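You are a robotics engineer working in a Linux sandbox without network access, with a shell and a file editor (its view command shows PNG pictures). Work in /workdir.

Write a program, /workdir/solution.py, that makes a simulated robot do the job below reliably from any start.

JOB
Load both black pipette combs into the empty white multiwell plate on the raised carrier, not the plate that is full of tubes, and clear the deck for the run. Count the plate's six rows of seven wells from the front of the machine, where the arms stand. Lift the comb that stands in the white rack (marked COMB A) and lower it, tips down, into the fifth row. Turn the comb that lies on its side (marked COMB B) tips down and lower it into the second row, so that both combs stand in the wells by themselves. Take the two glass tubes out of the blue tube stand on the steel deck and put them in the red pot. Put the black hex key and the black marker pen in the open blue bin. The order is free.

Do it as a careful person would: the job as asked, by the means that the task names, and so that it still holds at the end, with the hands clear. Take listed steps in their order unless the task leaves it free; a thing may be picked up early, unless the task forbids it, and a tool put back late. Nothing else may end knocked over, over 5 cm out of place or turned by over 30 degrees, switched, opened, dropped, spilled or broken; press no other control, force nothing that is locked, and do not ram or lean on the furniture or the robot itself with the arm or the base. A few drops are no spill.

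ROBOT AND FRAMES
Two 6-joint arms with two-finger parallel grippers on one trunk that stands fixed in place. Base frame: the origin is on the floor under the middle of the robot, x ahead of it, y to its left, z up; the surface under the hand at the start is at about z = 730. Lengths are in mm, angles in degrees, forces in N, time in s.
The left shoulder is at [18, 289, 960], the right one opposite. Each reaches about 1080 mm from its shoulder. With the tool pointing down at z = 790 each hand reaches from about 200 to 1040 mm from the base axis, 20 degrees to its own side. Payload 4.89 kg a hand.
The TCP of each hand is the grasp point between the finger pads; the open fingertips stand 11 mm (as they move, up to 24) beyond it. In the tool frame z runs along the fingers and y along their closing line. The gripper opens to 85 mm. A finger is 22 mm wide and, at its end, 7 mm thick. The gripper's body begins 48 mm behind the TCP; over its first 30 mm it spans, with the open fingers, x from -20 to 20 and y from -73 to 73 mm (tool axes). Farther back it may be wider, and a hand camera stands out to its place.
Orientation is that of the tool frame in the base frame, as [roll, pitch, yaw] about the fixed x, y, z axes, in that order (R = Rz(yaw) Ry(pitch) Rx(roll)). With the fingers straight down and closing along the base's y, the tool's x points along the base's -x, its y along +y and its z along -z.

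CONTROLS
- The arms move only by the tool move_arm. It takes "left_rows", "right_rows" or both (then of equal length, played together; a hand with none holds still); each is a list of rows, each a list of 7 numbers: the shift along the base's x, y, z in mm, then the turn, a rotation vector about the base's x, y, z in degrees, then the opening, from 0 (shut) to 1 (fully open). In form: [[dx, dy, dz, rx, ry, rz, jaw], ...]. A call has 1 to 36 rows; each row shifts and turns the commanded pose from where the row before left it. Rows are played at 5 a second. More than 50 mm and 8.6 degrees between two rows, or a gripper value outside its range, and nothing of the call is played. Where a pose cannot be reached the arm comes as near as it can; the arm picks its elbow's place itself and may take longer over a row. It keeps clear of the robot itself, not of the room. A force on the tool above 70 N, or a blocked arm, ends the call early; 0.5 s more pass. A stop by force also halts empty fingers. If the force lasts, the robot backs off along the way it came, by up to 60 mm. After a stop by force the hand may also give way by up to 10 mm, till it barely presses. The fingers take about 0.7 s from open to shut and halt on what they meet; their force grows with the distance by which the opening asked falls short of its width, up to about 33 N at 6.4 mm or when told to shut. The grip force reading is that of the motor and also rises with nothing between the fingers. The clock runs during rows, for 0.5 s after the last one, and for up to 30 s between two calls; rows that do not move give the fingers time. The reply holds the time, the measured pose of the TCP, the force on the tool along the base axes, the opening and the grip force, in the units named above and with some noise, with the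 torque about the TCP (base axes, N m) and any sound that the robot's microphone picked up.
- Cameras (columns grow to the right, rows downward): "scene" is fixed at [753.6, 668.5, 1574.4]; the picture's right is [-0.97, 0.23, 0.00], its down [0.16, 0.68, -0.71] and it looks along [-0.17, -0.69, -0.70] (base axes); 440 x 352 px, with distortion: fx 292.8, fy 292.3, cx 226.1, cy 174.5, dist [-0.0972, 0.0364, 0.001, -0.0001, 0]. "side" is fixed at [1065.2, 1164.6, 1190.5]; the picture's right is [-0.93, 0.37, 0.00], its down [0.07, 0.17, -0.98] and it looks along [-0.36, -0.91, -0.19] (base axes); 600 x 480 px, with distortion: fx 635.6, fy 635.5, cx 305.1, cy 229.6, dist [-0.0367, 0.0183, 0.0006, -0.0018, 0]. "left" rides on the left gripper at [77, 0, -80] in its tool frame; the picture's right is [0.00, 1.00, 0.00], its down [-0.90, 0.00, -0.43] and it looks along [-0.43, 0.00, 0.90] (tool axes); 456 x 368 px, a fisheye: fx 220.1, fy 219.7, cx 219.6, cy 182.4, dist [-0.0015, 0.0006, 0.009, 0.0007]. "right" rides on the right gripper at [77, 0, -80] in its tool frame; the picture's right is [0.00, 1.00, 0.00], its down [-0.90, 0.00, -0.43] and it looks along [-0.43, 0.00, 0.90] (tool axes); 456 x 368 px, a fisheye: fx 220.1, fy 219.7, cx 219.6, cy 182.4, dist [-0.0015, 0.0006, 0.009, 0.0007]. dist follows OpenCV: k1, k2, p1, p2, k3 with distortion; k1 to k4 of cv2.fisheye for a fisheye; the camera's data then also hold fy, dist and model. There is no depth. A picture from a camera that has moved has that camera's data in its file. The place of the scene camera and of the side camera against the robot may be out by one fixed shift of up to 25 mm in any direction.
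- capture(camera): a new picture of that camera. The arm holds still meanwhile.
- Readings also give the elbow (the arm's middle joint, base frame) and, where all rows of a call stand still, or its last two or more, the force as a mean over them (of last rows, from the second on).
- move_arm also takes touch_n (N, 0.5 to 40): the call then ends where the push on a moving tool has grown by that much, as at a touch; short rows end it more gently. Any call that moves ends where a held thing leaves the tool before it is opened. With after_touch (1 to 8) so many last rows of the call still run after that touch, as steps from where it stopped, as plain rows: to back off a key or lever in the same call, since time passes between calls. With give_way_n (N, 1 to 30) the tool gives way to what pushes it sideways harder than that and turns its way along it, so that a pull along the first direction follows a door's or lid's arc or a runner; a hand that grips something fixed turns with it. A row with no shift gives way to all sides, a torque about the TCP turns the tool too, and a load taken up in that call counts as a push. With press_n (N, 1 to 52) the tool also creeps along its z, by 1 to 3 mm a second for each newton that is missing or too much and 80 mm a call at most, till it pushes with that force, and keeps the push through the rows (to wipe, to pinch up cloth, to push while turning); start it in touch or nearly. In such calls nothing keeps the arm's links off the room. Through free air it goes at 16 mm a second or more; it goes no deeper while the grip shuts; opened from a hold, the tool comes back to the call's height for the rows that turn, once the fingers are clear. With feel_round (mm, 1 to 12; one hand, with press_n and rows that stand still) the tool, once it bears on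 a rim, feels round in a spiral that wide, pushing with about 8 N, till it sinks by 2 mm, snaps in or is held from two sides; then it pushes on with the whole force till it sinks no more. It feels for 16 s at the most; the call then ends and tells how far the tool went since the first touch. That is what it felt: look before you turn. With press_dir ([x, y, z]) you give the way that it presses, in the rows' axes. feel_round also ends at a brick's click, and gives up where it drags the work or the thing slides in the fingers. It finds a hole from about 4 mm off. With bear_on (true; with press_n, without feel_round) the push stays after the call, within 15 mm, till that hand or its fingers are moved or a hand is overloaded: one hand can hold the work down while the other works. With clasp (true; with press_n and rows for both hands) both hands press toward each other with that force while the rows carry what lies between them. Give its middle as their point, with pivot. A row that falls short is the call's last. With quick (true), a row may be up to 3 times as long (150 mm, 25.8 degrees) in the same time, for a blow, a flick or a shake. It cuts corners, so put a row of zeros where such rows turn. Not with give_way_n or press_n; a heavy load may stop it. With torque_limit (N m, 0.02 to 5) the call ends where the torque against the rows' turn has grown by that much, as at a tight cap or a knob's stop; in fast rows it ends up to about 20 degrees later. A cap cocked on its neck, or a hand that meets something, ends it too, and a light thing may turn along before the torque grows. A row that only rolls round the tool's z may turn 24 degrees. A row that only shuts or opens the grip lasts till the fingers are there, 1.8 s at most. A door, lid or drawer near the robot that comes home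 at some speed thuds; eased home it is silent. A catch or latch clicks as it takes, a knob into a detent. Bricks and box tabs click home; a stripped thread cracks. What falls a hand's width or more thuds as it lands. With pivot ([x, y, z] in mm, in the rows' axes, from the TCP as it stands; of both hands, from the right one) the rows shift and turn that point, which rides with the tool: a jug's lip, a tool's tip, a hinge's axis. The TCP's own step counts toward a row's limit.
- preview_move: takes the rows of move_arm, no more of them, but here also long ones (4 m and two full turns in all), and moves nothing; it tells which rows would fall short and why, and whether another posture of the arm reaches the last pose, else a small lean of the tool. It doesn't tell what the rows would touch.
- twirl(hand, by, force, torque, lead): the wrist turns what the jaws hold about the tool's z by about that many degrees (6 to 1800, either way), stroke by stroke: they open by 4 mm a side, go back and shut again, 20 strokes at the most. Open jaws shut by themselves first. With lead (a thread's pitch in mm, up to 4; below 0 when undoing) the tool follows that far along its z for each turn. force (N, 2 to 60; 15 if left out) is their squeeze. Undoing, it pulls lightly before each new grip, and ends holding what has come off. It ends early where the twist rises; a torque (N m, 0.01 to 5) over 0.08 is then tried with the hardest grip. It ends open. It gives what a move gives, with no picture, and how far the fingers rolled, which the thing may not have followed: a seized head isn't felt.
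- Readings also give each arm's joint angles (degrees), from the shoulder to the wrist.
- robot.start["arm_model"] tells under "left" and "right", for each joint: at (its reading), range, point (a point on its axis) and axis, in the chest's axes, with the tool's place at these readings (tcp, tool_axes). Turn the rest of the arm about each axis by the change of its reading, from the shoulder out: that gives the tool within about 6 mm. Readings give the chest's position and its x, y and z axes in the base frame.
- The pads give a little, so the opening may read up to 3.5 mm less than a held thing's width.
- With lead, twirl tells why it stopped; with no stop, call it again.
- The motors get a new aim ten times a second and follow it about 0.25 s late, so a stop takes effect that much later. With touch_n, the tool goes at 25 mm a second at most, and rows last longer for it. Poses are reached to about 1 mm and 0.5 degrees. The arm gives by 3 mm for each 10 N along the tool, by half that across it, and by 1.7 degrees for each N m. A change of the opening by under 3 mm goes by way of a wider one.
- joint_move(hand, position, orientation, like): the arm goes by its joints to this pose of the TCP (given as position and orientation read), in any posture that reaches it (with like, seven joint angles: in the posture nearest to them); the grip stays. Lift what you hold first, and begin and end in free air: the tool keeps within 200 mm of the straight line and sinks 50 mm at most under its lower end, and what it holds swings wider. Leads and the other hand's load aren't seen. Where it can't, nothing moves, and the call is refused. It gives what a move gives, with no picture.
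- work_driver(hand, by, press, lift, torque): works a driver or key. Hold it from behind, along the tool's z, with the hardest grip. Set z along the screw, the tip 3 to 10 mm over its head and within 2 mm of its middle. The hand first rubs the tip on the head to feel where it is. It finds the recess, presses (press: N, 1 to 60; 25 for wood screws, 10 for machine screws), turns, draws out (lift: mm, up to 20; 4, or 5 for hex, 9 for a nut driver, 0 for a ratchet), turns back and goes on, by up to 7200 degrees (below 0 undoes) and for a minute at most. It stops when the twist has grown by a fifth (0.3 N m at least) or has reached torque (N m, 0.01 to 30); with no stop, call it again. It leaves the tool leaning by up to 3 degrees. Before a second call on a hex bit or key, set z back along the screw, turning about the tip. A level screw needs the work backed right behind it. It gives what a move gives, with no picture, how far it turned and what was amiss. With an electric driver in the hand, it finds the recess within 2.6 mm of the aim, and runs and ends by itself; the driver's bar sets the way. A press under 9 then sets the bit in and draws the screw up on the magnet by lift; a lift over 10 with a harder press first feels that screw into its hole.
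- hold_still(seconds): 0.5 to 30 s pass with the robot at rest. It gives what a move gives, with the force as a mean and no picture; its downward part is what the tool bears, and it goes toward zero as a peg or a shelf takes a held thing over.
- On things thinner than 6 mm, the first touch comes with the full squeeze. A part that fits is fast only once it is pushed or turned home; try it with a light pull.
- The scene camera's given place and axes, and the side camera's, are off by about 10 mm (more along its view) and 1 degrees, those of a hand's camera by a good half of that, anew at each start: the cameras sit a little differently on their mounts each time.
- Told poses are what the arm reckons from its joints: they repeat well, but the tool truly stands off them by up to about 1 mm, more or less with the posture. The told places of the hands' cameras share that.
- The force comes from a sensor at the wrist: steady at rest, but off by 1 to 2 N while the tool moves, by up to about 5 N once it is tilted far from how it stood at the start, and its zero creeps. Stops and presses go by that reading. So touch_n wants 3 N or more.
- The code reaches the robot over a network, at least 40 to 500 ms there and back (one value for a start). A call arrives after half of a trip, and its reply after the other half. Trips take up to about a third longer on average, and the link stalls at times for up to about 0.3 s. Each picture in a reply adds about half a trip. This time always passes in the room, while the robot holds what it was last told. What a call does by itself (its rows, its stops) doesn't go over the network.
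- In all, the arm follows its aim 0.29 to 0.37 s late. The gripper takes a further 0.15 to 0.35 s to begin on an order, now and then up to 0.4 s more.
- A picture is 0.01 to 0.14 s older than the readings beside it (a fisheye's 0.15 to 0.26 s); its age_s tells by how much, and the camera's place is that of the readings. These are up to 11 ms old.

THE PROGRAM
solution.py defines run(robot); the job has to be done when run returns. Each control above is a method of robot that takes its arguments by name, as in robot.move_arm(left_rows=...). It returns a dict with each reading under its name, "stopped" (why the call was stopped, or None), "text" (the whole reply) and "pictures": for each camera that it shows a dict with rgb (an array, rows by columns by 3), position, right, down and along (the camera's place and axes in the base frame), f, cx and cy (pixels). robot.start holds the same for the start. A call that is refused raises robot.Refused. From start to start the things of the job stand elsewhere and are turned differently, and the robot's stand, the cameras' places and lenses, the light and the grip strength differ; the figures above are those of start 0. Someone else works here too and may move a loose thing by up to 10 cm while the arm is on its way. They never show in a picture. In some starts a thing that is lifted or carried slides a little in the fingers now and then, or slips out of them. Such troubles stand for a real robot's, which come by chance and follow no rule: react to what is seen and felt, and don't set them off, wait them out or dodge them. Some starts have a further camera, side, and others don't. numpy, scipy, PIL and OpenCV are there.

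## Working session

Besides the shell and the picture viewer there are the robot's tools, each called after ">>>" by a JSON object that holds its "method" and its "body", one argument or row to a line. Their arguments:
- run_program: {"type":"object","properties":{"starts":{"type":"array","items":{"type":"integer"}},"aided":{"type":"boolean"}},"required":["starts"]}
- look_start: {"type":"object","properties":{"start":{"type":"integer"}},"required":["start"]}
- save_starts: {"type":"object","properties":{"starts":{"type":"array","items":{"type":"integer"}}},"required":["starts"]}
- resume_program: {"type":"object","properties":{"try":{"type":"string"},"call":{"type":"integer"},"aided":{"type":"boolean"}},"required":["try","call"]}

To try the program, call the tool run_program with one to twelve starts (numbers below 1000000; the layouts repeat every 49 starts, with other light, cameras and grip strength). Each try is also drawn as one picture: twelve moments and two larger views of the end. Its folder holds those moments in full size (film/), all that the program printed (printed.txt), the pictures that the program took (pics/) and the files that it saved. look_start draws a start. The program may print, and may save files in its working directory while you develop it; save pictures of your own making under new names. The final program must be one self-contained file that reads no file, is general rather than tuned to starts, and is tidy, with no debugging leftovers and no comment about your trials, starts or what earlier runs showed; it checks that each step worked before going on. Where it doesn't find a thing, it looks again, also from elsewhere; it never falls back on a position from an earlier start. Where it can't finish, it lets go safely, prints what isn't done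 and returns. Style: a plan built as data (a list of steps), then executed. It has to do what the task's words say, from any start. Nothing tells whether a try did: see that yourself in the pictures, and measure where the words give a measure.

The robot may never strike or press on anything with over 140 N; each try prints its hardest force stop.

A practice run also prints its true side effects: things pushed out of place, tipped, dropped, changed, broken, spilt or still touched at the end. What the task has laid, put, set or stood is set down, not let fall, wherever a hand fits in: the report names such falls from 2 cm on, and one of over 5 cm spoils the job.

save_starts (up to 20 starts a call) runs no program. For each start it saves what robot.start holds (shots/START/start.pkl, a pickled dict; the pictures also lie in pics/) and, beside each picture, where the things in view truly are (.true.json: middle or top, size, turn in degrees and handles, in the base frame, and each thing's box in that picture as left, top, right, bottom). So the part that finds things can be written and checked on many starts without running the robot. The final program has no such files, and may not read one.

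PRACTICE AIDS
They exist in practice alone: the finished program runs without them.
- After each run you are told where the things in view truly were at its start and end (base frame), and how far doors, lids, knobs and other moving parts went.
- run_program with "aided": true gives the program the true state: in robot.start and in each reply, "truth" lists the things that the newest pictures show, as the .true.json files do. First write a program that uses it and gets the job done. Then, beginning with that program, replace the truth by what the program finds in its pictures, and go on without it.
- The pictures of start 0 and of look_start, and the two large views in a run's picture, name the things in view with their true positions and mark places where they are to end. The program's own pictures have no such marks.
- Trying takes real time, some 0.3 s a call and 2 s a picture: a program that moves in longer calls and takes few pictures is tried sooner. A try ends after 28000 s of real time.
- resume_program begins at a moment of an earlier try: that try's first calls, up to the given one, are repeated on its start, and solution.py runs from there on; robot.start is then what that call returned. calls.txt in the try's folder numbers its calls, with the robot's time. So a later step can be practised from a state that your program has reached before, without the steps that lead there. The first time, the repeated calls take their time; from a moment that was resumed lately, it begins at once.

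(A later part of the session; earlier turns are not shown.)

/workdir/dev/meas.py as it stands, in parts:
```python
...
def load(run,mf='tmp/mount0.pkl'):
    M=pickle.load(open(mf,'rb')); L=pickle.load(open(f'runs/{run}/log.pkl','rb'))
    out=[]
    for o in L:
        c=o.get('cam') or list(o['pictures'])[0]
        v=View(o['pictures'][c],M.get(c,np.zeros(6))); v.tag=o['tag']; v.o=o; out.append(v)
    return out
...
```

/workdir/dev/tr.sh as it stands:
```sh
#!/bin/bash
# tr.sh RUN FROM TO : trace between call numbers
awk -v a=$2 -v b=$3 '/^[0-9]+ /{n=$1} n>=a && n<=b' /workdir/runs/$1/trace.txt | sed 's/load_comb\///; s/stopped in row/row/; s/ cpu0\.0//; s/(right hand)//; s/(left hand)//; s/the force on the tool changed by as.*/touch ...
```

```bash
cd /workdir && dev/tr.sh 032_start221 86 104 230
```

```text
86 t250 r attempt/discard_tube/let_go/grip/stay n3 -> [439.7 -273.1 833.7] F[-0.4 0.1 0.1] T[-0.01 -0.03 -0.01] gap31.3 g0.0
87 t253 r attempt/discard_tube/let_go/line n8 -> [439.7 -273.6 943.5] F[-0.5 0.5 -0.6] T[-0.07 -0.06 0.0] gap31.3 g0.1
      note: tube None
88 t255 r attempt/discard_tube/one_more_in_pot/look_at/travel n7 -> [491.1 -261.6 914.3] F[-0.3 0.4 0.5] T[-0.07 -0.03 0.01] gap31.3 g0.1
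89 PIC33 right attempt/discard_tube/one_more_in_pot/look_at
      note: pot [462.3 -271.9 730.0] yaw-0.0  ERR[1.3 0.1 -0.0] tyaw152.0 tilt0/0.0
      accept: pot 0.70 True
      one_more_in_pot: True 0.231 cpu0.6
## done: second tube into the pot
90 t258 r attempt/stow/locate/look_closely/look_at/travel n9 -> [618.9 -132.9 931.5] F[-1.0 0.1 -0.3] T[-0.02 -0.12 -0.02] gap31.3 g0.1
91 PIC34 right attempt/stow/locate/look_closely/look_at
      note: key [637.1 -124.1 730.0] yaw-58.7  ERR[1.3 -0.0 0.5] tyaw-59.0 tilt0/0.0
      accept: key 0.67 True
92 t264 r attempt/stow/slide_clear/pinch/approach/travel n14 -> [571.3 -150.5 885.5] F[0.3 1.1 0.4] T[-0.15 0.06 -0.02] gap14.0 g0.1
93 t266 r attempt/stow/slide_clear/pinch/approach/travel n6 -> [632.8 -117.4 854.4] F[-0.3 0.9 0.0] T[-0.12 -0.03 0.01] gap14.0 g0.1
94 PIC35 right attempt/stow/slide_clear/pinch/approach
      accept: key 0.29 False
      spot: key 0.25 cpu0.7
      spot: key 0.14 cpu0.7
      accept: key 0.25 False
      note: key None
## hex key into the bin: the key is no longer there
95 t270 r attempt/recover/line n9 -> [625.0 -104.6 942.9] F[-0.1 0.9 -0.2] T[-0.14 -0.03 -0.01] gap14.0 g0.1
96 t274 r attempt/stow/locate/look_at/travel n16 -> [636.2 -122.9 1019.2] F[0.0 0.1 -0.1] T[-0.02 0.01 0.01] gap14.0 g0.0
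97 PIC36 right attempt/stow/locate/look_at
      spot: key 0.74 cpu1.1
      spot: key 0.30 cpu1.0
      note: key [636.5 -124.2 730.0] yaw-58.9  ERR[0.7 -0.2 0.5] tyaw-59.0 tilt0/0.0
      accept: key 0.74 True
98 t279 r attempt/stow/locate/look_closely/look_at/travel n7 -> [618.6 -132.7 931.7] F[-0.4 0.0 0.1] T[0.01 -0.04 -0.01] gap14.0 g0.0
99 PIC37 right attempt/stow/locate/look_closely/look_at
      note: key [636.8 -124.0 730.0] yaw-58.9  ERR[1.1 0.0 0.5] tyaw-59.0 tilt0/0.0
      accept: key 0.67 True
100 t285 r attempt/stow/slide_clear/pinch/approach/travel n14 -> [571.3 -150.3 884.3] F[0.1 0.8 0.2] T[-0.11 0.02 0.0] gap14.0 g0.1
101 t287 r attempt/stow/slide_clear/pinch/approach/travel n6 -> [632.5 -117.3 854.8] F[-0.3 0.7 0.0] T[-0.1 -0.04 0.01] gap14.0 g0.0
102 PIC38 right attempt/stow/slide_clear/pinch/approach
      accept: key 0.20 False
      spot: key 0.19 cpu0.7
      spot: key 0.15 cpu0.7
      accept: key 0.19 False
      note: key None
## hex key into the bin: the key is no longer there
103 t291 r attempt/recover/line n9 -> [624.3 -103.9 943.8] F[0.1 1.1 -0.4] T[-0.16 0.02 0.01] gap14.0 g0.0
104 t295 r attempt/stow/locate/look_at/travel n16 -> [636.7 -122.8 1018.8] F[-0.1 0.8 -0.3] T[-0.13 -0.01 0.05] gap14.0 g0.0
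```

```bash
cd /workdir && for r in runs/032_* runs/026_*; do echo "== $r"; grep -E "stow/(pinch/(take|press)|seat_key|carry|slide_clear/pinch/take)|## hex|## right arm" $r/trace.txt | awk '/## done: hex/{exit} {print}' | sed -E 's/ t[0-9]+ . stow\// /; s/-> \[[^ ]* [^ ]* ([^ ]*)\]/z\1/; s/ T\[[^]]*\]//; s/stopped in row/row/' | cut -c1-130 | head -14; done
```

```text
== runs/032_start205
102 t293 r attempt/stow/slide_clear/pinch/take/grip/stay n3 z757.1 F[0.2, 0.5, 4.2] gap6.0 g41.1
111 t312 r attempt/stow/pinch/press n4 z755.0 F[-1.0, -0.4, 5.0] gap14.0 g1.1
112 t314 r attempt/stow/pinch/take/grip/stay n3 z755.0 F[-1.2, -0.3, 4.6] gap6.4 g40.6
113 t317 r attempt/stow/seat_key n11 z757.7 F[1.8, -1.0, 6.4] gap5.5 g41.0
114 t320 r attempt/stow/seat_key n11 z756.1 F[0.7, -0.4, 10.8] gap5.5 g41.1
115 t322 r attempt/stow/carry n8 z852.0 F[0.3, 0.0, -0.9] gap5.5 g40.8
133 t366 r attempt/stow/pinch/press n4 z754.4 F[-0.2, -0.2, 6.0] gap26.0 g0.1
134 t368 r attempt/stow/pinch/take/grip/stay n3 z754.8 F[-0.8, -1.1, 9.2] gap16.3 g14.4
135 t371 r attempt/stow/carry n7 z852.4 F[0.6, 0.1, -1.1] gap16.3 g13.8
== runs/032_start216
104 t328 r attempt/stow/slide_clear/pinch/take/grip/stay n3 z756.7 F[0.2, -1.0, 5.9] gap6.0 g42.4
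113 t349 r attempt/stow/pinch/press n4 z754.1 F[-1.2, -0.3, 5.2] gap13.9 g0.1
114 t351 r attempt/stow/pinch/take/grip/stay n3 z754.0 F[-1.0, -0.5, 5.5] gap6.5 g42.8
115 t355 r attempt/stow/seat_key n11 z756.5 F[-0.1, 0.8, 7.5] gap5.6 g41.6
116 t358 r attempt/stow/seat_key n11 z754.5 F[-0.2, -0.4, 9.2] gap5.6 g41.9
117 t360 r attempt/stow/carry n7 z850.8 F[-0.2, 0.2, -0.4] gap5.6 g41.2
136 t415 r attempt/stow/pinch/press n4 z753.7 F[-1.2, -0.1, 5.9] gap26.0 g0.0
137 t418 r attempt/stow/pinch/take/grip/stay n3 z754.2 F[-1.7, -0.2, 8.5] gap16.3 g14.6
138 t420 r attempt/stow/carry n8 z850.9 F[-0.2, 0.2, -0.4] gap16.3 g13.9
== runs/032_start217
101 t319 r attempt/stow/pinch/press n4 z754.5 F[-1.1, -0.5, 6.5] gap13.9 g0.0
102 t322 r attempt/stow/pinch/take/grip/stay n3 z754.4 F[-1.1, 0.0, 6.1] gap6.5 g41.0
103 t325 r attempt/stow/seat_key n10 z756.7 F[-0.8, 0.0, 9.0] gap5.4 g39.9
104 t328 r attempt/stow/seat_key n10 z755.0 F[-0.1, -0.8, 11.1] gap5.4 g39.7
105 t330 r attempt/stow/carry n8 z851.0 F[0.2, -0.1, 0.4] gap5.4 g40.0
126 t387 r attempt/stow/pinch/press n4 z754.0 F[-1.0, -1.2, 6.7] gap25.8 g0.7
127 t389 r attempt/stow/pinch/take/grip/stay n3 z754.5 F[-1.1, -1.3, 8.5] gap16.3 g18.4
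128 t392 r attempt/stow/carry n8 z851.8 F[0.5, 0.0, -0.2] gap16.3 g17.8
== runs/032_start218
100 t290 r attempt/stow/pinch/press n4 z753.9 F[-1.4, -0.6, 4.6] gap14.1 g0.0
101 t292 r attempt/stow/pinch/take/grip/stay n3 z753.9 F[0.3, -0.1, 4.9] gap6.5 g8.0
102 t295 r attempt/stow/seat_key n10 z756.0 F[-0.5, 0.9, 6.3] gap6.5 g8.3
103 t297 r attempt/stow/seat_key n10 z753.9 F[-0.1, -0.4, 8.2] gap5.7 g7.0
104 t300 r attempt/stow/carry n8 z850.8 F[-0.2, 0.4, -0.3] gap5.7 g7.4
122 t344 r attempt/stow/pinch/press n4 z753.4 F[-0.5, 0.8, 6.1] gap25.8 g0.2
123 t346 r attempt/stow/pinch/take/grip/stay n3 z753.9 F[-2.5, -1.3, 9.5] gap16.3 g10.0
124 t349 r attempt/stow/carry n8 z851.7 F[-0.3, 0.1, 0.4] gap16.3 g10.1
== runs/032_start219
98 t296 r attempt/stow/pinch/press n4 z754.1 F[-1.1, -0.9, 5.2] gap14.1 g0.0
99 t298 r attempt/stow/pinch/take/grip/stay n3 z754.2 F[-1.5, -0.8, 7.9] gap6.3 g41.7
100 t301 r attempt/stow/seat_key n11 z760.2 F[-2.4, -0.5, 18.6] gap0.0 g33.4
## hex key into the bin: the key slipped out of the fingers
## right arm: row 5 (right hand): the held thing left the tool; the commanded pose is now the measured one
111 t330 r attempt/stow/pinch/press n4 z754.0 F[-0.9, -0.8, 5.0] gap14.7 g0.0
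112 t332 r attempt/stow/pinch/take/grip/stay n3 z754.0 F[-0.9, -0.8, 5.4] gap6.3 g41.2
113 t335 r attempt/stow/seat_key n10 z760.2 F[-1.8, 0.6, 18.8] gap0.0 g32.6
## hex key into the bin: the key slipped out of the fingers
## right arm: row 5 (right hand): the held thing left the tool; the commanded pose is now the measured one
124 t364 r attempt/stow/pinch/press n4 z754.2 F[0.5, 1.4, 4.3] gap14.7 g0.1
125 t366 r attempt/stow/pinch/take/grip/stay n3 z754.2 F[-0.3, -0.6, 5.4] gap6.3 g40.8
126 t369 r attempt/stow/seat_key n11 z760.2 F[-0.9, 1.6, 18.6] gap0.0 g32.6
## hex key into the bin: the key slipped out of the fingers
== runs/032_start220
101 t311 r attempt/stow/pinch/press n4 z754.3 F[-1.6, -1.2, 5.4] gap14.3 g0.0
102 t313 r attempt/stow/pinch/take/grip/stay n3 z754.2 F[-1.4, -0.4, 5.1] gap6.5 g19.3
103 t316 r attempt/stow/seat_key n10 z756.1 F[-1.6, -1.3, 8.4] gap5.4 g19.2
104 t319 r attempt/stow/seat_key n10 z754.4 F[0.4, 0.1, 6.7] gap5.4 g18.7
105 t321 r attempt/stow/carry n7 z851.5 F[-0.9, -0.6, -0.3] gap5.4 g18.7
## hex key into the bin: the key slipped out of the fingers
120 t372 r attempt/stow/slide_clear/pinch/take/grip/stay n3 z756.4 F[0.0, 1.8, 5.2] gap6.5 g19.0
130 t394 r attempt/stow/pinch/press n4 z754.3 F[-1.1, -1.2, 4.9] gap13.9 g0.0
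131 t396 r attempt/stow/pinch/take/grip/stay n3 z754.2 F[-2.5, 0.4, 5.4] gap6.5 g20.4
132 t399 r attempt/stow/seat_key n10 z756.3 F[-2.3, -1.3, 9.0] gap6.1 g19.0
133 t402 r attempt/stow/seat_key n10 z754.2 F[-1.7, -1.4, 6.9] gap5.4 g18.5
134 t404 r attempt/stow/carry n7 z851.2 F[-0.3, -0.2, -0.4] gap5.4 g19.3
152 t450 r attempt/stow/pinch/press n4 z753.7 F[-1.8, -0.4, 5.1] gap25.8 g0.1
153 t452 r attempt/stow/pinch/take/grip/stay n3 z754.1 F[-3.3, -3.9, 9.3] gap16.3 g8.2
== runs/032_start221
## hex key into the bin: the key is no longer there
## hex key into the bin: the key is no longer there
## hex key into the bin: the key is no longer there
## hex key into the bin: the key is no longer there
## hex key into the bin: the key is no longer there
## hex key into the bin: the key is no longer there
## hex key into the bin: the key is no longer there
## hex key into the bin: the key is no longer there
159 t433 r attempt/stow/pinch/press n4 z754.1 F[-1.3, -0.6, 5.6] gap25.9 g0.0
160 t435 r attempt/stow/pinch/take/grip/stay n3 z754.5 F[-1.4, -0.8, 9.0] gap16.5 g21.0
161 t437 r attempt/stow/carry n8 z852.2 F[0.2, -0.2, -0.8] gap16.5 g20.4
== runs/032_start222
101 t299 r attempt/stow/pinch/press n4 z754.1 F[-0.7, -0.3, 4.9] gap14.5 g0.1
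102 t301 r attempt/stow/pinch/take/grip/stay n3 z754.2 F[-0.4, -0.2, 5.0] gap6.5 g37.6
103 t304 r attempt/stow/seat_key n11 z760.1 F[-0.7, -1.8, 17.1] gap0.0 g28.9
## hex key into the bin: the key slipped out of the fingers
## right arm: row 4 (right hand): the held thing left the tool; the commanded pose is now the measured one
117 t333 r attempt/stow/pinch/press n4 z754.1 F[-0.6, -0.4, 5.5] gap14.8 g0.1
118 t335 r attempt/stow/pinch/take/grip/stay n3 z753.7 F[0.4, -0.5, 7.0] gap4.4 g0.5
## hex key into the bin: the fingers missed the key
128 t360 r attempt/stow/pinch/press n4 z754.0 F[-0.5, -0.9, 5.2] gap13.9 g0.0
129 t362 r attempt/stow/pinch/take/grip/stay n3 z754.0 F[-0.3, 1.6, 5.3] gap6.0 g37.0
130 t365 r attempt/stow/seat_key n10 z760.1 F[1.1, -0.2, 17.0] gap0.0 g28.7
## hex key into the bin: the key slipped out of the fingers
## right arm: row 4 (right hand): the held thing left the tool; the commanded pose is now the measured one
143 t396 r attempt/stow/pinch/press n4 z753.9 F[-0.5, -0.8, 5.1] gap14.8 g0.0
== runs/032_start223
102 t278 r attempt/stow/pinch/press n4 z754.3 F[-0.4, -0.2, 5.1] gap14.5 g0.3
103 t279 r attempt/stow/pinch/take/grip/stay n3 z754.2 F[-0.5, 0.1, 5.9] gap6.3 g14.2
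104 t282 r attempt/stow/seat_key n10 z756.2 F[-0.7, -0.2, 7.4] gap5.6 g13.6
105 t284 r attempt/stow/seat_key n10 z754.2 F[-1.2, -0.2, 8.5] gap5.6 g13.6
106 t287 r attempt/stow/carry n8 z851.4 F[0.4, 0.7, -1.1] gap5.6 g13.0
## hex key into the bin: the key slipped out of the fingers
117 t317 r attempt/stow/pinch/press n4 z753.7 F[0.2, -0.4, 5.5] gap26.4 g0.3
118 t319 r attempt/stow/pinch/take/grip/stay n3 z754.1 F[-0.4, -1.0, 8.7] gap16.5 g15.3
119 t321 r attempt/stow/carry n7 z851.8 F[0.7, 0.6, -0.6] gap16.5 g14.8
== runs/032_start224
98 t321 r attempt/stow/pinch/press n4 z754.1 F[-1.2, -0.9, 5.6] gap14.5 g0.1
99 t323 r attempt/stow/pinch/take/grip/stay n3 z754.0 F[-1.7, 2.2, 4.7] gap3.2 g1.0
## hex key into the bin: the fingers missed the key
108 t346 r attempt/stow/pinch/press n4 z754.0 F[-2.5, -0.7, 5.1] gap14.8 g0.0
109 t348 r attempt/stow/pinch/take/grip/stay n3 z753.9 F[-1.3, -0.6, 5.4] gap6.4 g24.5
110 t351 r attempt/stow/seat_key n10 z756.1 F[-2.4, -1.2, 8.7] gap5.5 g23.8
111 t355 r attempt/stow/seat_key n10 z754.1 F[-1.1, -1.2, 9.9] gap5.5 g23.5
112 t358 r attempt/stow/carry n7 z850.8 F[-0.9, -0.6, -0.7] gap4.3 g0.0 STOP row 7 (right hand): the held thing left the tool; the
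## hex key into the bin: the key slipped out of the fingers
122 t382 r attempt/stow/pinch/press n4 z753.9 F[-1.9, -0.8, 5.9] gap14.5 g0.1
123 t384 r attempt/stow/pinch/take/grip/stay n3 z753.8 F[-1.3, -0.3, 5.7] gap6.4 g8.0
124 t387 r attempt/stow/seat_key n11 z755.9 F[-3.9, -2.4, 7.7] gap6.1 g7.6
125 t390 r attempt/stow/seat_key n11 z753.9 F[-2.9, -0.8, 7.8] gap6.1 g7.2
126 t394 r attempt/stow/seat_key n11 z755.8 F[-3.3, -2.2, 10.2] gap6.1 g6.7
== runs/026_start60
101 t297 r attempt/stow/pinch/press n4 z754.4 F[-1.0, -0.4, 5.0] gap14.5 g0.7
102 t299 r attempt/stow/pinch/take/grip/stay n3 z754.2 F[-1.3, 0.3, 5.4] gap3.2 g0.1
## hex key into the bin: the fingers missed the key
## hex key into the bin: the key is no longer there
123 t354 r attempt/stow/slide_clear/pinch/take/grip/stay n3 z756.4 F[-3.1, -1.0, 4.7] gap6.4 g22.2
132 t375 r attempt/stow/pinch/press n4 z754.5 F[-1.4, -1.0, 5.0] gap13.6 g0.0
133 t377 r attempt/stow/pinch/take/grip/stay n3 z754.4 F[-0.7, 2.1, 4.7] gap6.4 g22.6
134 t380 r attempt/stow/seat_key n11 z756.2 F[-0.9, -1.0, 6.7] gap5.5 g22.2
135 t383 r attempt/stow/seat_key n11 z754.5 F[-0.9, 1.6, 6.5] gap5.5 g21.9
136 t386 r attempt/stow/carry n8 z851.3 F[0.3, 0.1, -0.2] gap5.5 g22.4
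154 t431 r attempt/stow/pinch/press n4 z753.7 F[-1.4, -0.9, 5.8] gap26.0 g0.0
155 t434 r attempt/stow/pinch/take/grip/stay n3 z754.1 F[-1.4, -1.8, 8.1] gap16.3 g10.1
156 t436 r attempt/stow/carry n8 z852.1 F[0.2, -0.7, -1.0] gap16.3 g9.8
== runs/026_start61
98 t272 r attempt/stow/pinch/press n4 z754.0 F[-0.4, -0.2, 5.1] gap14.3 g0.6
99 t273 r attempt/stow/pinch/take/grip/stay n3 z754.0 F[-0.8, -1.0, 5.4] gap6.5 g7.7
100 t276 r attempt/stow/seat_key n10 z755.8 F[-0.7, -0.5, 5.4] gap6.5 g7.9
101 t279 r attempt/stow/seat_key n10 z754.1 F[0.6, -1.0, 6.5] gap5.7 g7.4
102 t281 r attempt/stow/carry n8 z851.6 F[0.3, -0.1, -0.8] gap5.7 g7.4
120 t324 r attempt/stow/pinch/press n4 z753.7 F[-1.5, -0.5, 6.2] gap26.0 g0.3
121 t326 r attempt/stow/pinch/take/grip/stay n3 z754.1 F[-2.3, -1.0, 9.6] gap16.4 g9.2
122 t328 r attempt/stow/carry n8 z851.1 F[0.4, -0.5, -0.8] gap16.4 g8.4
== runs/026_start62
101 t278 r attempt/stow/slide_clear/pinch/take/grip/stay n3 z757.0 F[1.2, 0.2, 4.5] gap5.9 g9.3
110 t298 r attempt/stow/pinch/press n4 z754.5 F[-0.9, -0.8, 5.6] gap14.0 g0.1
111 t300 r attempt/stow/pinch/take/grip/stay n3 z754.5 F[2.0, 0.0, 4.9] gap6.3 g29.2
112 t302 r attempt/stow/seat_key n10 z756.6 F[-0.9, 0.0, 9.1] gap5.6 g28.0
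113 t305 r attempt/stow/seat_key n10 z754.8 F[-1.6, -1.3, 11.0] gap5.6 g27.6
114 t307 r attempt/stow/carry n7 z851.5 F[0.5, 0.0, -0.4] gap5.6 g28.0
132 t356 r attempt/stow/pinch/press n4 z754.0 F[-0.8, -0.8, 6.0] gap25.9 g0.0
133 t358 r attempt/stow/pinch/take/grip/stay n3 z754.4 F[-1.2, -0.8, 8.7] gap16.4 g10.2
134 t360 r attempt/stow/carry n7 z851.7 F[-0.2, -0.3, -0.1] gap16.4 g9.6
== runs/026_start64
103 t288 r attempt/stow/pinch/press n4 z753.7 F[-1.4, -0.7, 5.7] gap14.5 g0.5
104 t290 r attempt/stow/pinch/take/grip/stay n3 z753.7 F[-1.0, -0.3, 5.9] gap6.3 g20.4
105 t293 r attempt/stow/seat_key n10 z755.8 F[-1.8, 0.2, 9.9] gap5.7 g19.7
106 t296 r attempt/stow/seat_key n10 z753.5 F[-1.8, -0.9, 9.3] gap5.7 g19.8
107 t298 r attempt/stow/carry n8 z846.2 F[-0.5, 0.5, -0.2] gap3.1 g0.1 STOP row 8 (right hand): the held thing left the tool; the 
## hex key into the bin: the key slipped out of the fingers
117 t323 r attempt/stow/pinch/press n4 z753.7 F[-1.9, -0.4, 5.4] gap14.5 g0.3
118 t325 r attempt/stow/pinch/take/grip/stay n3 z753.7 F[-1.4, -0.3, 5.3] gap6.3 g21.6
119 t328 r attempt/stow/seat_key n10 z755.6 F[-1.4, -0.1, 5.6] gap5.7 g20.8
120 t331 r attempt/stow/seat_key n10 z753.9 F[-0.2, -0.4, 7.4] gap5.7 g21.0
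121 t333 r attempt/stow/carry n8 z850.7 F[-0.8, 0.3, -0.8] gap5.7 g21.2
140 t382 r attempt/stow/pinch/press n4 z753.1 F[-1.6, -0.1, 5.3] gap26.0 g0.1
141 t385 r attempt/stow/pinch/take/grip/stay n3 z753.5 F[-4.2, -0.2, 8.9] gap16.8 g10.6
142 t387 r attempt/stow/carry n7 z850.3 F[-0.7, 0.6, -0.5] gap16.8 g9.3
== runs/026_start65
102 t275 r attempt/stow/pinch/press n4 z754.3 F[-1.6, -0.3, 5.6] gap14.4 g0.8
103 t277 r attempt/stow/pinch/take/grip/stay n3 z754.2 F[-1.5, -1.1, 6.2] gap6.5 g26.2
104 t280 r attempt/stow/seat_key n11 z756.0 F[-1.6, 0.4, 9.2] gap5.6 g25.4
105 t283 r attempt/stow/seat_key n11 z754.4 F[-2.5, -0.5, 7.9] gap5.6 g26.1
106 t285 r attempt/stow/carry n8 z850.8 F[-1.2, 0.8, -0.6] gap5.6 g25.4
124 t339 r attempt/stow/pinch/press n4 z756.0 F[-1.2, 0.4, 6.3] gap25.9 g0.1
125 t341 r attempt/stow/pinch/take/grip/stay n3 z756.3 F[-1.5, 0.9, 10.0] gap20.0 g17.3
126 t343 r attempt/stow/carry n8 z843.2 F[-0.3, 0.4, 0.2] gap20.0 g17.4
== runs/026_start66
99 t281 r attempt/stow/pinch/press n4 z753.7 F[-1.2, -0.5, 4.2] gap14.5 g0.4
100 t283 r attempt/stow/pinch/take/grip/stay n3 z753.7 F[-0.3, -0.9, 4.2] gap6.5 g25.8
101 t286 r attempt/stow/seat_key n11 z755.9 F[2.3, -0.3, 5.6] gap5.5 g25.1
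102 t289 r attempt/stow/seat_key n11 z754.4 F[-0.5, 0.4, 8.4] gap5.5 g25.0
103 t291 r attempt/stow/carry n7 z850.4 F[0.2, -0.5, -1.5] gap5.5 g25.2
121 t335 r attempt/stow/pinch/press n4 z753.4 F[-1.3, -1.4, 4.7] gap26.0 g0.0
122 t338 r attempt/stow/pinch/take/grip/stay n3 z754.0 F[-1.9, -1.5, 7.9] gap16.5 g9.8
123 t340 r attempt/stow/carry n8 z851.3 F[-0.6, -0.4, -1.1] gap16.5 g9.1
== runs/026_start67
100 t283 r attempt/stow/pinch/press n4 z754.0 F[-1.2, -0.1, 5.6] gap14.1 g0.0
101 t284 r attempt/stow/pinch/take/grip/stay n3 z753.9 F[0.1, 0.4, 4.6] gap5.9 g30.7
102 t288 r attempt/stow/seat_key n11 z755.8 F[1.4, 1.4, 8.2] gap5.2 g30.2
103 t290 r attempt/stow/seat_key n11 z753.9 F[1.2, 2.2, 6.9] gap5.2 g30.4
104 t293 r attempt/stow/carry n7 z850.7 F[0.7, 0.0, -0.9] gap5.2 g29.8
122 t338 r attempt/stow/pinch/press n4 z753.6 F[-0.8, -0.6, 5.3] gap25.9 g0.2
123 t340 r attempt/stow/pinch/take/grip/stay n3 z754.0 F[-0.7, -0.9, 8.7] gap16.3 g17.2
124 t342 r attempt/stow/carry n8 z851.0 F[0.9, 0.6, -0.9] gap16.3 g16.7
== runs/026_start68
103 t308 r attempt/stow/pinch/press n4 z754.2 F[-1.4, -0.6, 6.0] gap14.5 g0.1
104 t311 r attempt/stow/pinch/take/grip/stay n3 z754.1 F[-1.3, -0.4, 6.1] gap6.4 g21.8
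105 t314 r attempt/stow/seat_key n10 z756.1 F[-1.3, -0.8, 6.8] gap5.5 g21.1
106 t316 r attempt/stow/seat_key n10 z754.3 F[-0.4, -0.8, 7.4] gap5.5 g20.8
107 t319 r attempt/stow/carry n8 z851.2 F[-0.3, 0.5, -0.1] gap5.5 g20.8
124 t367 r attempt/stow/pinch/press n4 z753.5 F[-0.9, -1.0, 5.3] gap26.1 g0.3
125 t369 r attempt/stow/pinch/take/grip/stay n3 z753.9 F[-1.5, -1.3, 8.3] gap16.5 g8.5
126 t372 r attempt/stow/carry n8 z851.4 F[-0.1, 0.0, 0.0] gap16.5 g8.0
```

```bash
cd /workdir && cat > dev/pics.py <<'E'
import sys, cv2, numpy as np, pickle
run=sys.argv[1]; L=pickle.load(open(f'runs/{run}/log.pkl','rb'))['log']; ims=[]
for n in sys.argv[2:]:
    im=cv2.resize(np.ascontiguousarray(L[int(n)]['pic']['rgb'][:,:,::-1]),None,fx=1.5,fy=1.5); cv2.putText(im,n,(5,20),0,.6,(0,255,255),2); ims.append(im)
while len(ims)%2: ims.append(ims[0]*0)
cv2.imwrite('tmp/a.png',np.vstack([np.hstack(ims[i:i+2]) for i in range(0,len(ims),2)]))
E
python3 dev/pics.py 032_start221 34 35; dev/tr.sh 032_start223 105 110 200; dev/tr.sh 032_start220 105 108 200;  dev/tr.sh 032_start224 120 150 200 | grep -v "note\|accept\|spot"
```

```text
105 t284 r attempt/stow/seat_key n10 -> [464.1 -297.6 754.2] F[-1.2 -0.2 8.5] T[0.01 0.05 -0.01] gap5.6 g13.6
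106 t287 r attempt/stow/carry n8 -> [463.2 -297.5 851.4] F[0.4 0.7 -1.1] T[-0.09 0.07 -0.04] gap5.6 g13.0
107 t294 r attempt/stow/over/travel n31 -> [462.4 106.2 973.2] F[0.4 -0.1 -0.4] T[0.02 0.08 -0.01] gap3.3 g0.0 STOP row 31 : the held thing left the tool; the comm heard=thud thud
      note: key None
## hex key into the bin: the key slipped out of the fingers
108 t298 r attempt/stow/lies_in_bin/look_at/travel n15 -> [457.0 132.8 926.9] F[1.0 0.3 -0.8] T[-0.04 0.15 0.0] gap3.3 g0.1
109 PIC36 right attempt/stow/lies_in_bin/look_at
      note: bin [451.1 126.0 730.0] yaw-39.3  ERR[0.1 -0.0 0.5] tyaw51.0 tilt0/0.0
      accept: bin 0.53 True
      spot: key 0.60 cpu0.5
      spot: key 0.27 cpu0.4
      note: key [462.6 104.9 735.0] yaw-52.3  ERR[0.8 -0.7 1.5] tyaw-52.0 tilt0/0.0
      accept: key 0.60 True
## done: hex key into the bin
110 t303 r attempt/stow/locate/look_closely/look_at/travel n12 -> [417.7 -157.6 900.0] F[1.2 0.3 -0.7] T[-0.03 0.2 0.0] gap3.3 g0.0
105 t321 r attempt/stow/carry n7 -> [437.1 21.0 851.5] F[-0.9 -0.6 -0.3] T[0.09 -0.15 0.0] gap5.4 g18.7
106 t324 r attempt/stow/over/travel n12 -> [434.0 61.5 871.6] F[-1.1 -0.2 0.6] T[0.06 -0.15 -0.02] gap0.0 g4.2 STOP row 5 : the held thing left the tool; the comma heard=thud
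      note: key None
## hex key into the bin: the key slipped out of the fingers
107 t331 r attempt/stow/locate/use/park/travel n29 -> [320.1 -601.2 1180.2] F[-0.6 -0.2 -0.1] T[0.04 -0.07 0.01] gap4.1 g0.0
108 t337 l attempt/stow/locate/look_at/travel n22 -> [407.0 83.5 1018.9] F[0.0 -0.9 -1.0] T[0.13 0.02 0.01] gap85.3 g0.1
120 t377 r attempt/stow/pinch/close_in/feel n10 -> [544.0 -165.3 760.3] F[-0.6 0.2 -0.3] T[0.0 -0.07 -0.01] gap14.5 g0.1
121 t380 r attempt/stow/pinch/feel n11 -> [543.8 -165.2 753.9] F[-0.4 -0.8 1.2] T[0.13 -0.06 0.01] gap14.5 g0.1 STOP row 9 : touch
122 t382 r attempt/stow/pinch/press n4 -> [543.8 -165.2 753.9] F[-1.9 -0.8 5.9] T[0.05 -0.05 0.0] gap14.5 g0.1
123 t384 r attempt/stow/pinch/take/grip/stay n3 -> [543.9 -165.1 753.8] F[-1.3 -0.3 5.7] T[0.07 -0.01 0.02] gap6.4 g8.0
124 t387 r attempt/stow/seat_key n11 -> [548.8 -161.2 755.9] F[-3.9 -2.4 7.7] T[0.16 -0.25 0.0] gap6.1 g7.6
125 t390 r attempt/stow/seat_key n11 -> [544.1 -165.3 753.9] F[-2.9 -0.8 7.8] T[0.0 -0.05 -0.04] gap6.1 g7.2
126 t394 r attempt/stow/seat_key n11 -> [549.2 -161.4 755.8] F[-3.3 -2.2 10.2] T[0.09 -0.18 -0.01] gap6.1 g6.7
127 t397 r attempt/stow/seat_key n11 -> [544.0 -165.1 754.0] F[1.4 -0.4 8.9] T[0.08 0.05 -0.01] gap5.5 g6.6
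128 t400 r attempt/stow/carry n8 -> [543.0 -165.1 849.6] F[-0.5 -0.3 -0.4] T[0.05 -0.05 -0.02] gap5.5 g6.9
129 t406 r attempt/stow/over/travel n25 -> [407.8 121.9 979.4] F[-0.5 -0.4 -0.8] T[0.07 -0.06 0.0] gap5.5 g6.4
130 t409 r attempt/stow/over/travel n7 -> [408.0 121.7 908.7] F[-0.8 -0.1 -0.5] T[0.05 -0.1 0.02] gap5.5 g6.6
131 PIC41 right attempt/stow/over
132 t416 r attempt/stow/lower/feel n28 -> [408.5 121.9 773.4] F[-0.3 0.0 0.0] T[0.02 0.0 0.0] gap2.9 g0.0 STOP row 28 : the held thing left the tool; the comm
## hex key into the bin: the key slipped out of the fingers
133 t419 r attempt/recover/line n9 -> [408.6 122.0 863.6] F[-0.2 -0.9 -0.1] T[0.18 0.0 -0.01] gap2.9 g0.1
134 t425 r attempt/stow/lies_in_bin/look_at/travel n23 -> [413.1 129.1 927.2] F[-0.8 0.5 -0.6] T[-0.05 -0.11 -0.02] gap2.9 g0.0
135 PIC42 right attempt/stow/lies_in_bin/look_at
## done: hex key into the bin
136 t430 r attempt/stow/locate/look_closely/look_at/travel n8 -> [439.8 -21.3 899.1] F[-1.2 0.4 -0.4] T[-0.04 -0.16 0.0] gap2.9 g0.1
137 PIC43 right attempt/stow/locate/look_closely/look_at
138 t437 r attempt/stow/pinch/approach/travel n19 -> [431.8 -35.1 854.1] F[-0.4 -0.3 -0.2] T[0.05 -0.03 0.01] gap26.1 g0.1
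139 PIC44 right attempt/stow/pinch/approach
140 t440 r attempt/stow/pinch/close_in/line n5 -> [431.8 -35.6 807.4] F[-0.5 -0.1 0.2] T[0.04 -0.05 0.01] gap26.1 g0.0
141 t443 r attempt/stow/pinch/close_in/feel n10 -> [431.8 -35.4 760.6] F[0.2 0.0 0.1] T[0.03 0.05 0.01] gap26.1 g0.2
142 t446 r attempt/stow/pinch/feel n12 -> [432.2 -35.3 753.5] F[-1.3 0.2 0.0] T[-0.02 -0.17 0.0] gap26.1 g0.0 STOP row 11 : touch
143 t448 r attempt/stow/pinch/press n4 -> [432.3 -35.3 753.4] F[-1.6 -0.5 4.6] T[-0.03 -0.03 -0.01] gap26.1 g0.2
144 t450 r attempt/stow/pinch/take/grip/stay n3 -> [432.1 -35.2 753.8] F[-1.8 -1.1 7.5] T[0.09 -0.05 -0.01] gap16.5 g10.0
145 t453 r attempt/stow/carry n8 -> [431.6 -35.7 851.6] F[-1.0 -0.3 0.1] T[0.06 -0.13 -0.01] gap16.8 g10.3
146 t456 r attempt/stow/over/travel n5 -> [432.0 -35.6 921.2] F[-0.9 -0.7 -0.6] T[0.13 -0.11 -0.02] gap16.8 g9.7
147 t459 r attempt/stow/over/travel n11 -> [421.4 126.8 908.8] F[-1.3 -0.3 0.0] T[0.06 -0.17 -0.01] gap16.8 g9.9
148 PIC45 right attempt/stow/over
149 t467 r attempt/stow/lower/feel n29 -> [421.5 126.7 770.1] F[-0.6 0.2 0.4] T[-0.02 -0.08 0.0] gap16.8 g9.9
150 t469 r attempt/stow/lower/feel n11 -> [421.4 126.7 765.0] F[-0.6 0.4 0.9] T[-0.04 -0.1 0.01] gap16.8 g10.3 STOP row 5 : touch
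```

View /workdir/tmp/a.png

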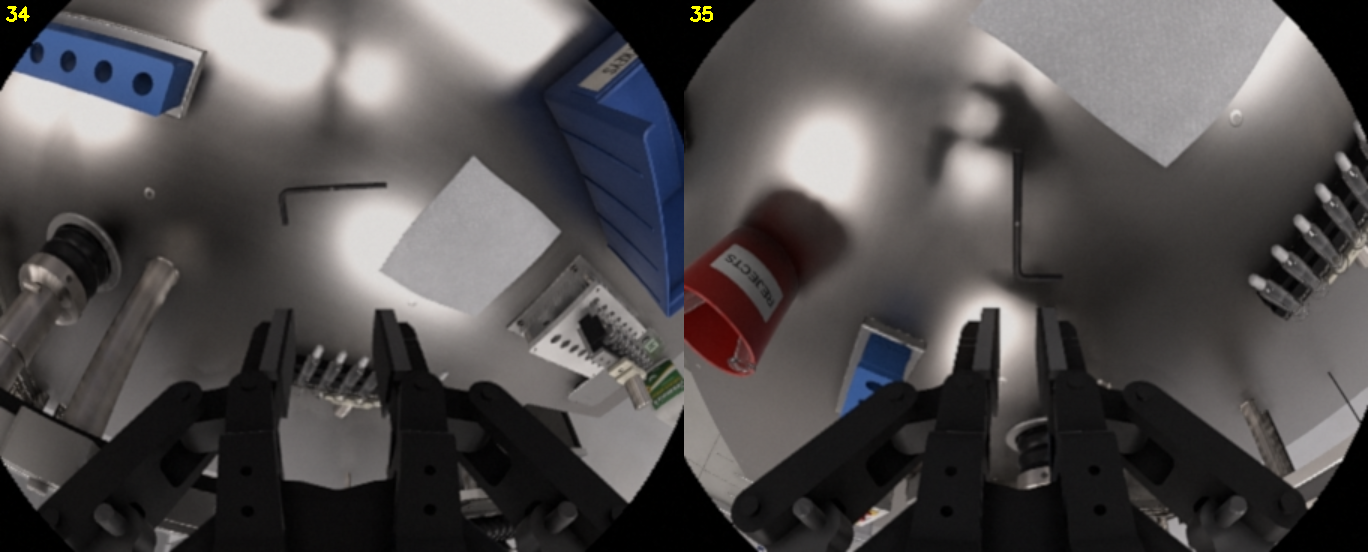

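```bash
cd /workdir && cat src/p5_cell.py
```

```text
# ---------------------------------------------------------------- what the robot knows of the deck

THINGS = {"bin": BIN, "pot": POT, "stand": STAND, "pen": PEN, "key": KEY, "tube": TUBE,
          "comb A": COMB, "comb B": COMB}

# The machine as boxes in the frame of the empty plate's wells, and the rack in that of its free holes
MACHINE = {"carrier": [((-140, -385, -52), (140, 128, 14)), ((-98, -430, -260), (140, 30, -52))],
           "conveyor": [((195, -600, -70), (420, 900, 43)), ((145, -600, -260), (195, 130, -17)),
                        ((145, 505, -260), (195, 900, -17))],
           "under the conveyor": [((195, -600, -260), (420, 900, -70))],
           "panel": [((-285, -800, -260), (0, -505, -147))],
           "left end": [((0, 640, -260), (420, 1000, -107)), ((-280, 700, -260), (0, 900, -217)),
                        ((-280, 880, -260), (0, 1100, 3))]}
WIPE = ((-284, 188, -270), (-128, 347, -252))
ABOVE_PLATE = ((-130, -130, 0), (170, 130, 170))
RACK = ((-88, -112, -44), (32, 112, 0))
WELL_TOP, WELL_BOTTOM = 12.0, -24.0           # from the level at which the wells look dark
RACK_ROWS, RACK_DEPTH = 68.0, 38.0

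# Where the cameras look first, and the hand attitudes (heading, lean, spin) that calibrate them
PLATE_LOOKOUTS = [(830, -180), (890, -240), (890, -110), (750, -240), (750, -110), (830, 20), (830, -380)]
RACK_LOOKOUTS = [(680, 340), (720, 260), (720, 420), (600, 340), (780, 340), (660, 160), (660, 520)]
SURVEY_LOOKOUTS = [(450, -430), (450, -130), (660, -130), (470, 150), (640, -450), (680, 150)]
REAR_LOOKOUTS = [(880, 100), (880, 380), (470, 420), (670, 400), (800, -120)]
PLATE_ATTITUDES = [(0, 20, -130), (-30, 30, -100), (30, 30, -100), (-60, 30, -160),
                   (0, 30, 100), (0, 15, 140), (90, 30, 120)]
RACK_ATTITUDES = [(0, 25, -90, -25), (-90, 30, -90, -25), (180, 30, -60, -25), (0, -22, 0, 0),
                  (180, 30, 60, 25), (135, 30, 90, 25), (0, 25, 90, 25)]


class Cell:
    """The two arms, and the poses of all that has been found so far."""

    def __init__(self, robot):
        self.robot, self.reading = robot, robot.start
        self.left, self.right = Arm(self, "left"), Arm(self, "right")
        self.plate, self.rack = None, None
        self.poses, self.lost = {}, {}
        self.tubes_in_pot, self.glass_in_pot = 0, 0.0
        self.obstacles = {"deck": [Obstacle(np.eye(4), (150, -1500, 0), (1600, 1500, DECK))],
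                          "unseen deck": [Obstacle(np.eye(4), (280, -1500, 0), (1600, 1500, DECK + 170))],
                          "unseen machine": [Obstacle(np.eye(4), (600, -700, 0), (1600, 20, DECK + 290))]}

    def other(self, arm):
        return self.left if arm is self.right else self.right

    def note(self, name, pose):
        """Remember where a thing is; None if it is in a hand or lost."""
        self.poses[name] = pose
        self.obstacles[name] = [] if pose is None else [Obstacle(pose, *box) for box in THINGS[name].bulk]

    def lose(self, name, pose):
        """Forget a thing, but not where it was last."""
        self.lost[name] = apply(pose, THINGS[name].middle)
        self.note(name, None)
        if THINGS[name] is COMB and self.lost[name][2] > self.plate[2, 3]:
            self.obstacles[name] = [Obstacle(self.plate, *ABOVE_PLATE)]

    def whereabouts(self, name):
        pose = self.poses.get(name)
        return self.lost.get(name, self.rack[:3, 3]) if pose is None else apply(pose, THINGS[name].middle)

    def arm_for(self, name):
        """The nearer arm for a comb; for the rest the right one, as far as it reaches well."""
        left, right = (np.linalg.norm((self.whereabouts(name) - arm.chain.base)[:2])
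                       for arm in (self.left, self.right))
        return self.right if right < left or (right < 800 and THINGS[name] is not COMB) else self.left

    def distance(self, balls, ignore):
        """The least distance of some points or balls (x, y, z, radius) from the obstacles."""
        return min((obstacle.distance(balls[:, :3]) - balls[:, 3:].sum(1)).min()
                   for name, group in self.obstacles.items() if name not in ignore for obstacle in group)

    def support(self, pose):
        """The name and the height of the surface that a thing lies on."""
        top = self.plate[2, 3] + WELL_TOP
        return ("carrier", top) if pose[2, 3] > top - 40 else ("deck", DECK)

    def on_wipe(self, points):
        """Whether these points of a thing would drag the paper wipe along."""
        return Obstacle(self.plate, *WIPE).distance(points).min() < 0

    def around(self, name):
        """The obstacles that can hide a thing or be in its place."""
        skip = (name, "deck", "unseen deck", "under the conveyor", "key", "tube")
        return [box for key, group in self.obstacles.items() if key not in skip for box in group]

    def covered(self, name, views):
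        for view in views:
            view.covers = self.around(name)
        return views

    def park(self, arm):
        side = 1 if arm is self.left else -1
        goal = shift(320, 600 * side, 1180) @ pointing(20 * side)
        if apart(arm.pose, goal)[0] > 30:
            arm.travel(goal, settle=0)

    def use(self, arm):
        self.park(self.other(arm))
        return arm

    def look_at(self, arm, point, distance, spin=0):
        """A picture of a point from above, with the least lean that the arm's reach allows."""
        heading = arm.heading(point)
        return arm.look_from(viewpoint(point, distance + more, pointing(heading + veer, lean, spin))
                             for lean in (0, 12, 24, 36, 48) for more in (0, 60) for veer in (0, 25, -25))

    # -- the fixed things, which also calibrate the cameras

    def _calibrate(self, arm, grid, lookouts, viewpoints):
        for lookout in lookouts:
            view = arm.look_from(lookout)
            rough = grid.find(view) if view else None
            if rough is not None:
                views = [view] + [arm.look_from(choices) for choices in viewpoints(rough[:3, 3])]
                try:
                    pose, arm.mount = grid.calibrate([view for view in views if view])
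                    return pose
                except Failed as trouble:
                    print(f"{arm.side} camera: {trouble}")
        raise Failed("no grid of holes found")

    def find_plate(self):
        def above(point, heading, lean, spin):
            return [shift(point) @ pointing(heading, lean + more, spin) @ shift(-LENS) for more in (0, 6, 12)]

        self.plate = self._calibrate(
            self.use(self.right), WELLS,
            [above((x, y, DECK + 550), 0, 20, -130) for x, y in PLATE_LOOKOUTS],
            lambda middle: [above(middle + (-5, 0, 230), *attitude) for attitude in PLATE_ATTITUDES])
        del self.obstacles["unseen machine"]
        self.obstacles.update({name: [Obstacle(self.plate, *box) for box in boxes]
                               for name, boxes in MACHINE.items()})

    def find_rack(self):
        self.rack = self._calibrate(
            self.use(self.left), RACK_HOLES,
            [[shift(x, y, DECK + 420) @ pointing(0, -12) @ shift(-LENS)] for x, y in RACK_LOOKOUTS],
            lambda middle: [[viewpoint(middle, distance, pointing(*attitude[:3]), 10, attitude[3])
                             for distance in (260, 300, 340)] for attitude in RACK_ATTITUDES])
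        self.obstacles["rack"] = [Obstacle(self.rack, *RACK)]
        for name, point, distance in (("comb A", apply(self.rack, (-RACK_ROWS, 0, 60)), 260),
                                      ("comb B", np.array([*REAR_LOOKOUTS[0], DECK]), 380)):
            self.lost[name] = point
            view = self.look_at(self.left, point, distance)
            if view:
                self.accept(name, *(self.in_rack(name, view) if name == "comb A" else self.lying(name, [view])))

    def row(self, number):
        """The frame of a comb that stands upright in this row, counted from the front."""
        return self.plate @ shift(WELLS.holes[7 * (number - 1), 0], 0, WELL_BOTTOM)

    # -- the loose things

    def accept(self, name, score, pose, part=1.0):
        """Note a fit if it is good enough; True if it is."""
        good = score > part * THINGS[name].least
        if good:
            self.note(name, pose)
        return good

    def standing(self, name, views, guess):
        """(score, pose) of a comb that stands in holes near a guess."""
        return COMB.shape.search(self.covered(name, views), guess, [3, 2, 3, 0.7, 6, 1.5], guess @ shift(0, 0, 35))

    def in_holes(self, name, view, rows, depth):
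        """(score, pose) of a comb that stands or leans in one of these rows of holes."""
        self.covered(name, [view])
        guesses = []
        for row, facing in itertools.product(rows, (0, 180)):
            poses = [row @ turn(Z, facing) @ shift(0.25 * lean, 0, 0) @ turn(Y, lean)
                     @ shift(0, 0, 0.2 * abs(lean) - depth) for lean in range(-35, 36, 5)]
            guesses += sorted(((COMB.shape.agreement([view], pose[None], 1.0)[0], pose) for pose in poses),
                              key=lambda guess: -guess[0])[:2]
        guesses.sort(key=lambda guess: -guess[0])
        return best_fit(self.standing(name, [view], pose) for _, pose in guesses[:10])

    def in_rack(self, name, view):
        return self.in_holes(name, view, [self.rack @ shift(-RACK_ROWS, 0, 0), self.rack], RACK_DEPTH)

    def in_plate(self, name, view):
        depth = WELL_TOP - WELL_BOTTOM
        return self.in_holes(name, view, [lifted(self.row(number), depth) for number in range(1, 7)], depth)

    def across_rack(self, name, view):
        """(score, pose) of a comb that lies on the rack or against it."""
        self.covered(name, [view])
        guesses = []
        for facing, lean, x in itertools.product((0, 180), range(-120, 121, 10), range(-210, 151, 10)):
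            attitude = turn(Z, facing) @ turn(Y, lean) @ shift(-COMB.middle)
            points = apply(attitude, COMB.points)
            borne = (RACK[0][0] < points[:, 0] + x) & (points[:, 0] + x < RACK[1][0])
            heights = points[:, 2] - np.where(borne, RACK[1][2], RACK[0][2])
            feet = points[heights < heights.min() + 8, 0]
            if borne[heights < heights.min() + 8].any() and feet.min() < 0 < feet.max():
                trials = np.array([self.rack @ placed(x, y, -heights.min(), yaw) @ attitude
                                   for y in sorted(range(-80, 81, 8), key=abs)
                                   for yaw in sorted(range(-20, 21, 4), key=abs)])
                value = COMB.shape.agreement([view], trials, 1.0)
                guesses.append((value.max(), trials[value.argmax()]))
        guesses.sort(key=lambda guess: -guess[0])
        return best_fit(COMB.track([view], guess, 1.2, free=True) for _, guess in guesses[:8])

    def lying(self, name, views):
        """(score, pose) of a thing that is anywhere on the open deck in these pictures."""
        def allowed(points):
            room = np.min([box.distance(points) for box in self.around(name)], axis=0)
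            return (room > -2) & (points[:, 0] > 200) & (np.hypot(points[:, 0], points[:, 1]) < 1200)

        thing = THINGS[name]
        return best_fit(thing.spot(self.covered(name, views), rest, DECK, allowed) for rest in thing.rests)

    def on_top(self, name, view, middle):
        """(score, pose) of a comb that lies on a raised surface, near its middle."""
        return best_fit(COMB.spot(self.covered(name, [view]), rest, middle[2],
                                  lambda points: np.linalg.norm((points - middle)[:, :2], axis=1) < 220)
                        for rest in COMB.rests)

    def spot(self, name, view, part=1.0):
        """Look for a thing anywhere in a picture; True if it is there."""
        def overlooks(frame):
            return np.linalg.norm((view.eye - frame[:3, 3])[:2]) < min(300, view.eye[2] - frame[2, 3])

        fits = [self.lying(name, [view])]
        if THINGS[name] is COMB:
            if overlooks(self.rack):
                fits += [self.in_rack(name, view), self.across_rack(name, view),
                         self.on_top(name, view, apply(self.rack, (-30, 0, 0)))]
            if overlooks(self.plate):
                fits += [self.in_plate(name, view), self.on_top(name, view, apply(self.plate, (0, 0, WELL_TOP)))]
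            fits = [COMB.settle([view], *fit) for fit in fits if fit[0] > 0.6 * COMB.least]
        return self.accept(name, *best_fit(fits), part)

    def confirm(self, name, view):
        """Find a thing again in a picture, where it was or anywhere else; True if it is there."""
        score, pose = THINGS[name].track(self.covered(name, [view]), self.poses[name])
        if THINGS[name] is COMB:
            more, free = COMB.settle([view], 0.0, pose)
            if more > score + 0.03 or abs(COMB.lowest(pose) - DECK) > 0.1:
                score, pose = more, free
        return self.accept(name, score, pose, 0.8 if THINGS[name].shape.slim else 1.0) or self.spot(name, view)

    def survey(self):
        """Find the loose things in pictures of the whole deck."""
        arm, views = self.use(self.right), []
        for x, y in SURVEY_LOOKOUTS:
            views += filter(None, [self.look_at(arm, np.array([x, y, DECK]), 420)])
            if len(views) >= 4 and all([self.accept(name, *self.lying(name, views))
                                        for name in ("bin", "pot", "stand")]):
                break
        else:
            raise Failed("the bin, the pot and the stand were not all seen")
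        self.obstacles.pop("unseen deck", None)
        for name in ("pen", "key"):
            self.accept(name, *self.lying(name, views))

    def lookouts(self, name):
        """The points to search for a thing, beginning where it was last."""
        last = np.r_[self.whereabouts(name)[:2], DECK]
        points = [last] + [np.array([x, y, DECK]) for x, y in SURVEY_LOOKOUTS + REAR_LOOKOUTS]
        points += [apply(self.plate, (30, 0, -60))] * (THINGS[name] is COMB)
        return sorted(points, key=lambda point: np.linalg.norm((point - last)[:2]))

    def look_closely(self, name, arm):
        """Find a thing again from near by; True if it is there."""
        if self.poses.get(name) is not None:
            for distance, spin in ((180, 0), (330, 60)):
                view = self.look_at(self.use(arm or self.arm_for(name)), self.whereabouts(name),
                                    distance + THINGS[name].radius, spin)
                if view and self.confirm(name, view):
                    return True
            self.lose(name, self.poses[name])
        return False

    def locate(self, name, arm=None):
        """The pose of a thing from a close picture; it is searched for if it isn't where it was."""
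        if self.look_closely(name, arm):
            return self.poses[name]
        for spin, point in itertools.product((0, 70), self.lookouts(name)):
            view = self.look_at(self.use(arm or (self.left if point[1] > 0 else self.right)), point, 380, spin)
            if view and self.spot(name, view, 0.85) and self.look_closely(name, arm):
                return self.poses[name]
        self.note(name, None)
        raise Lost(f"the {name} is nowhere to be seen")
```

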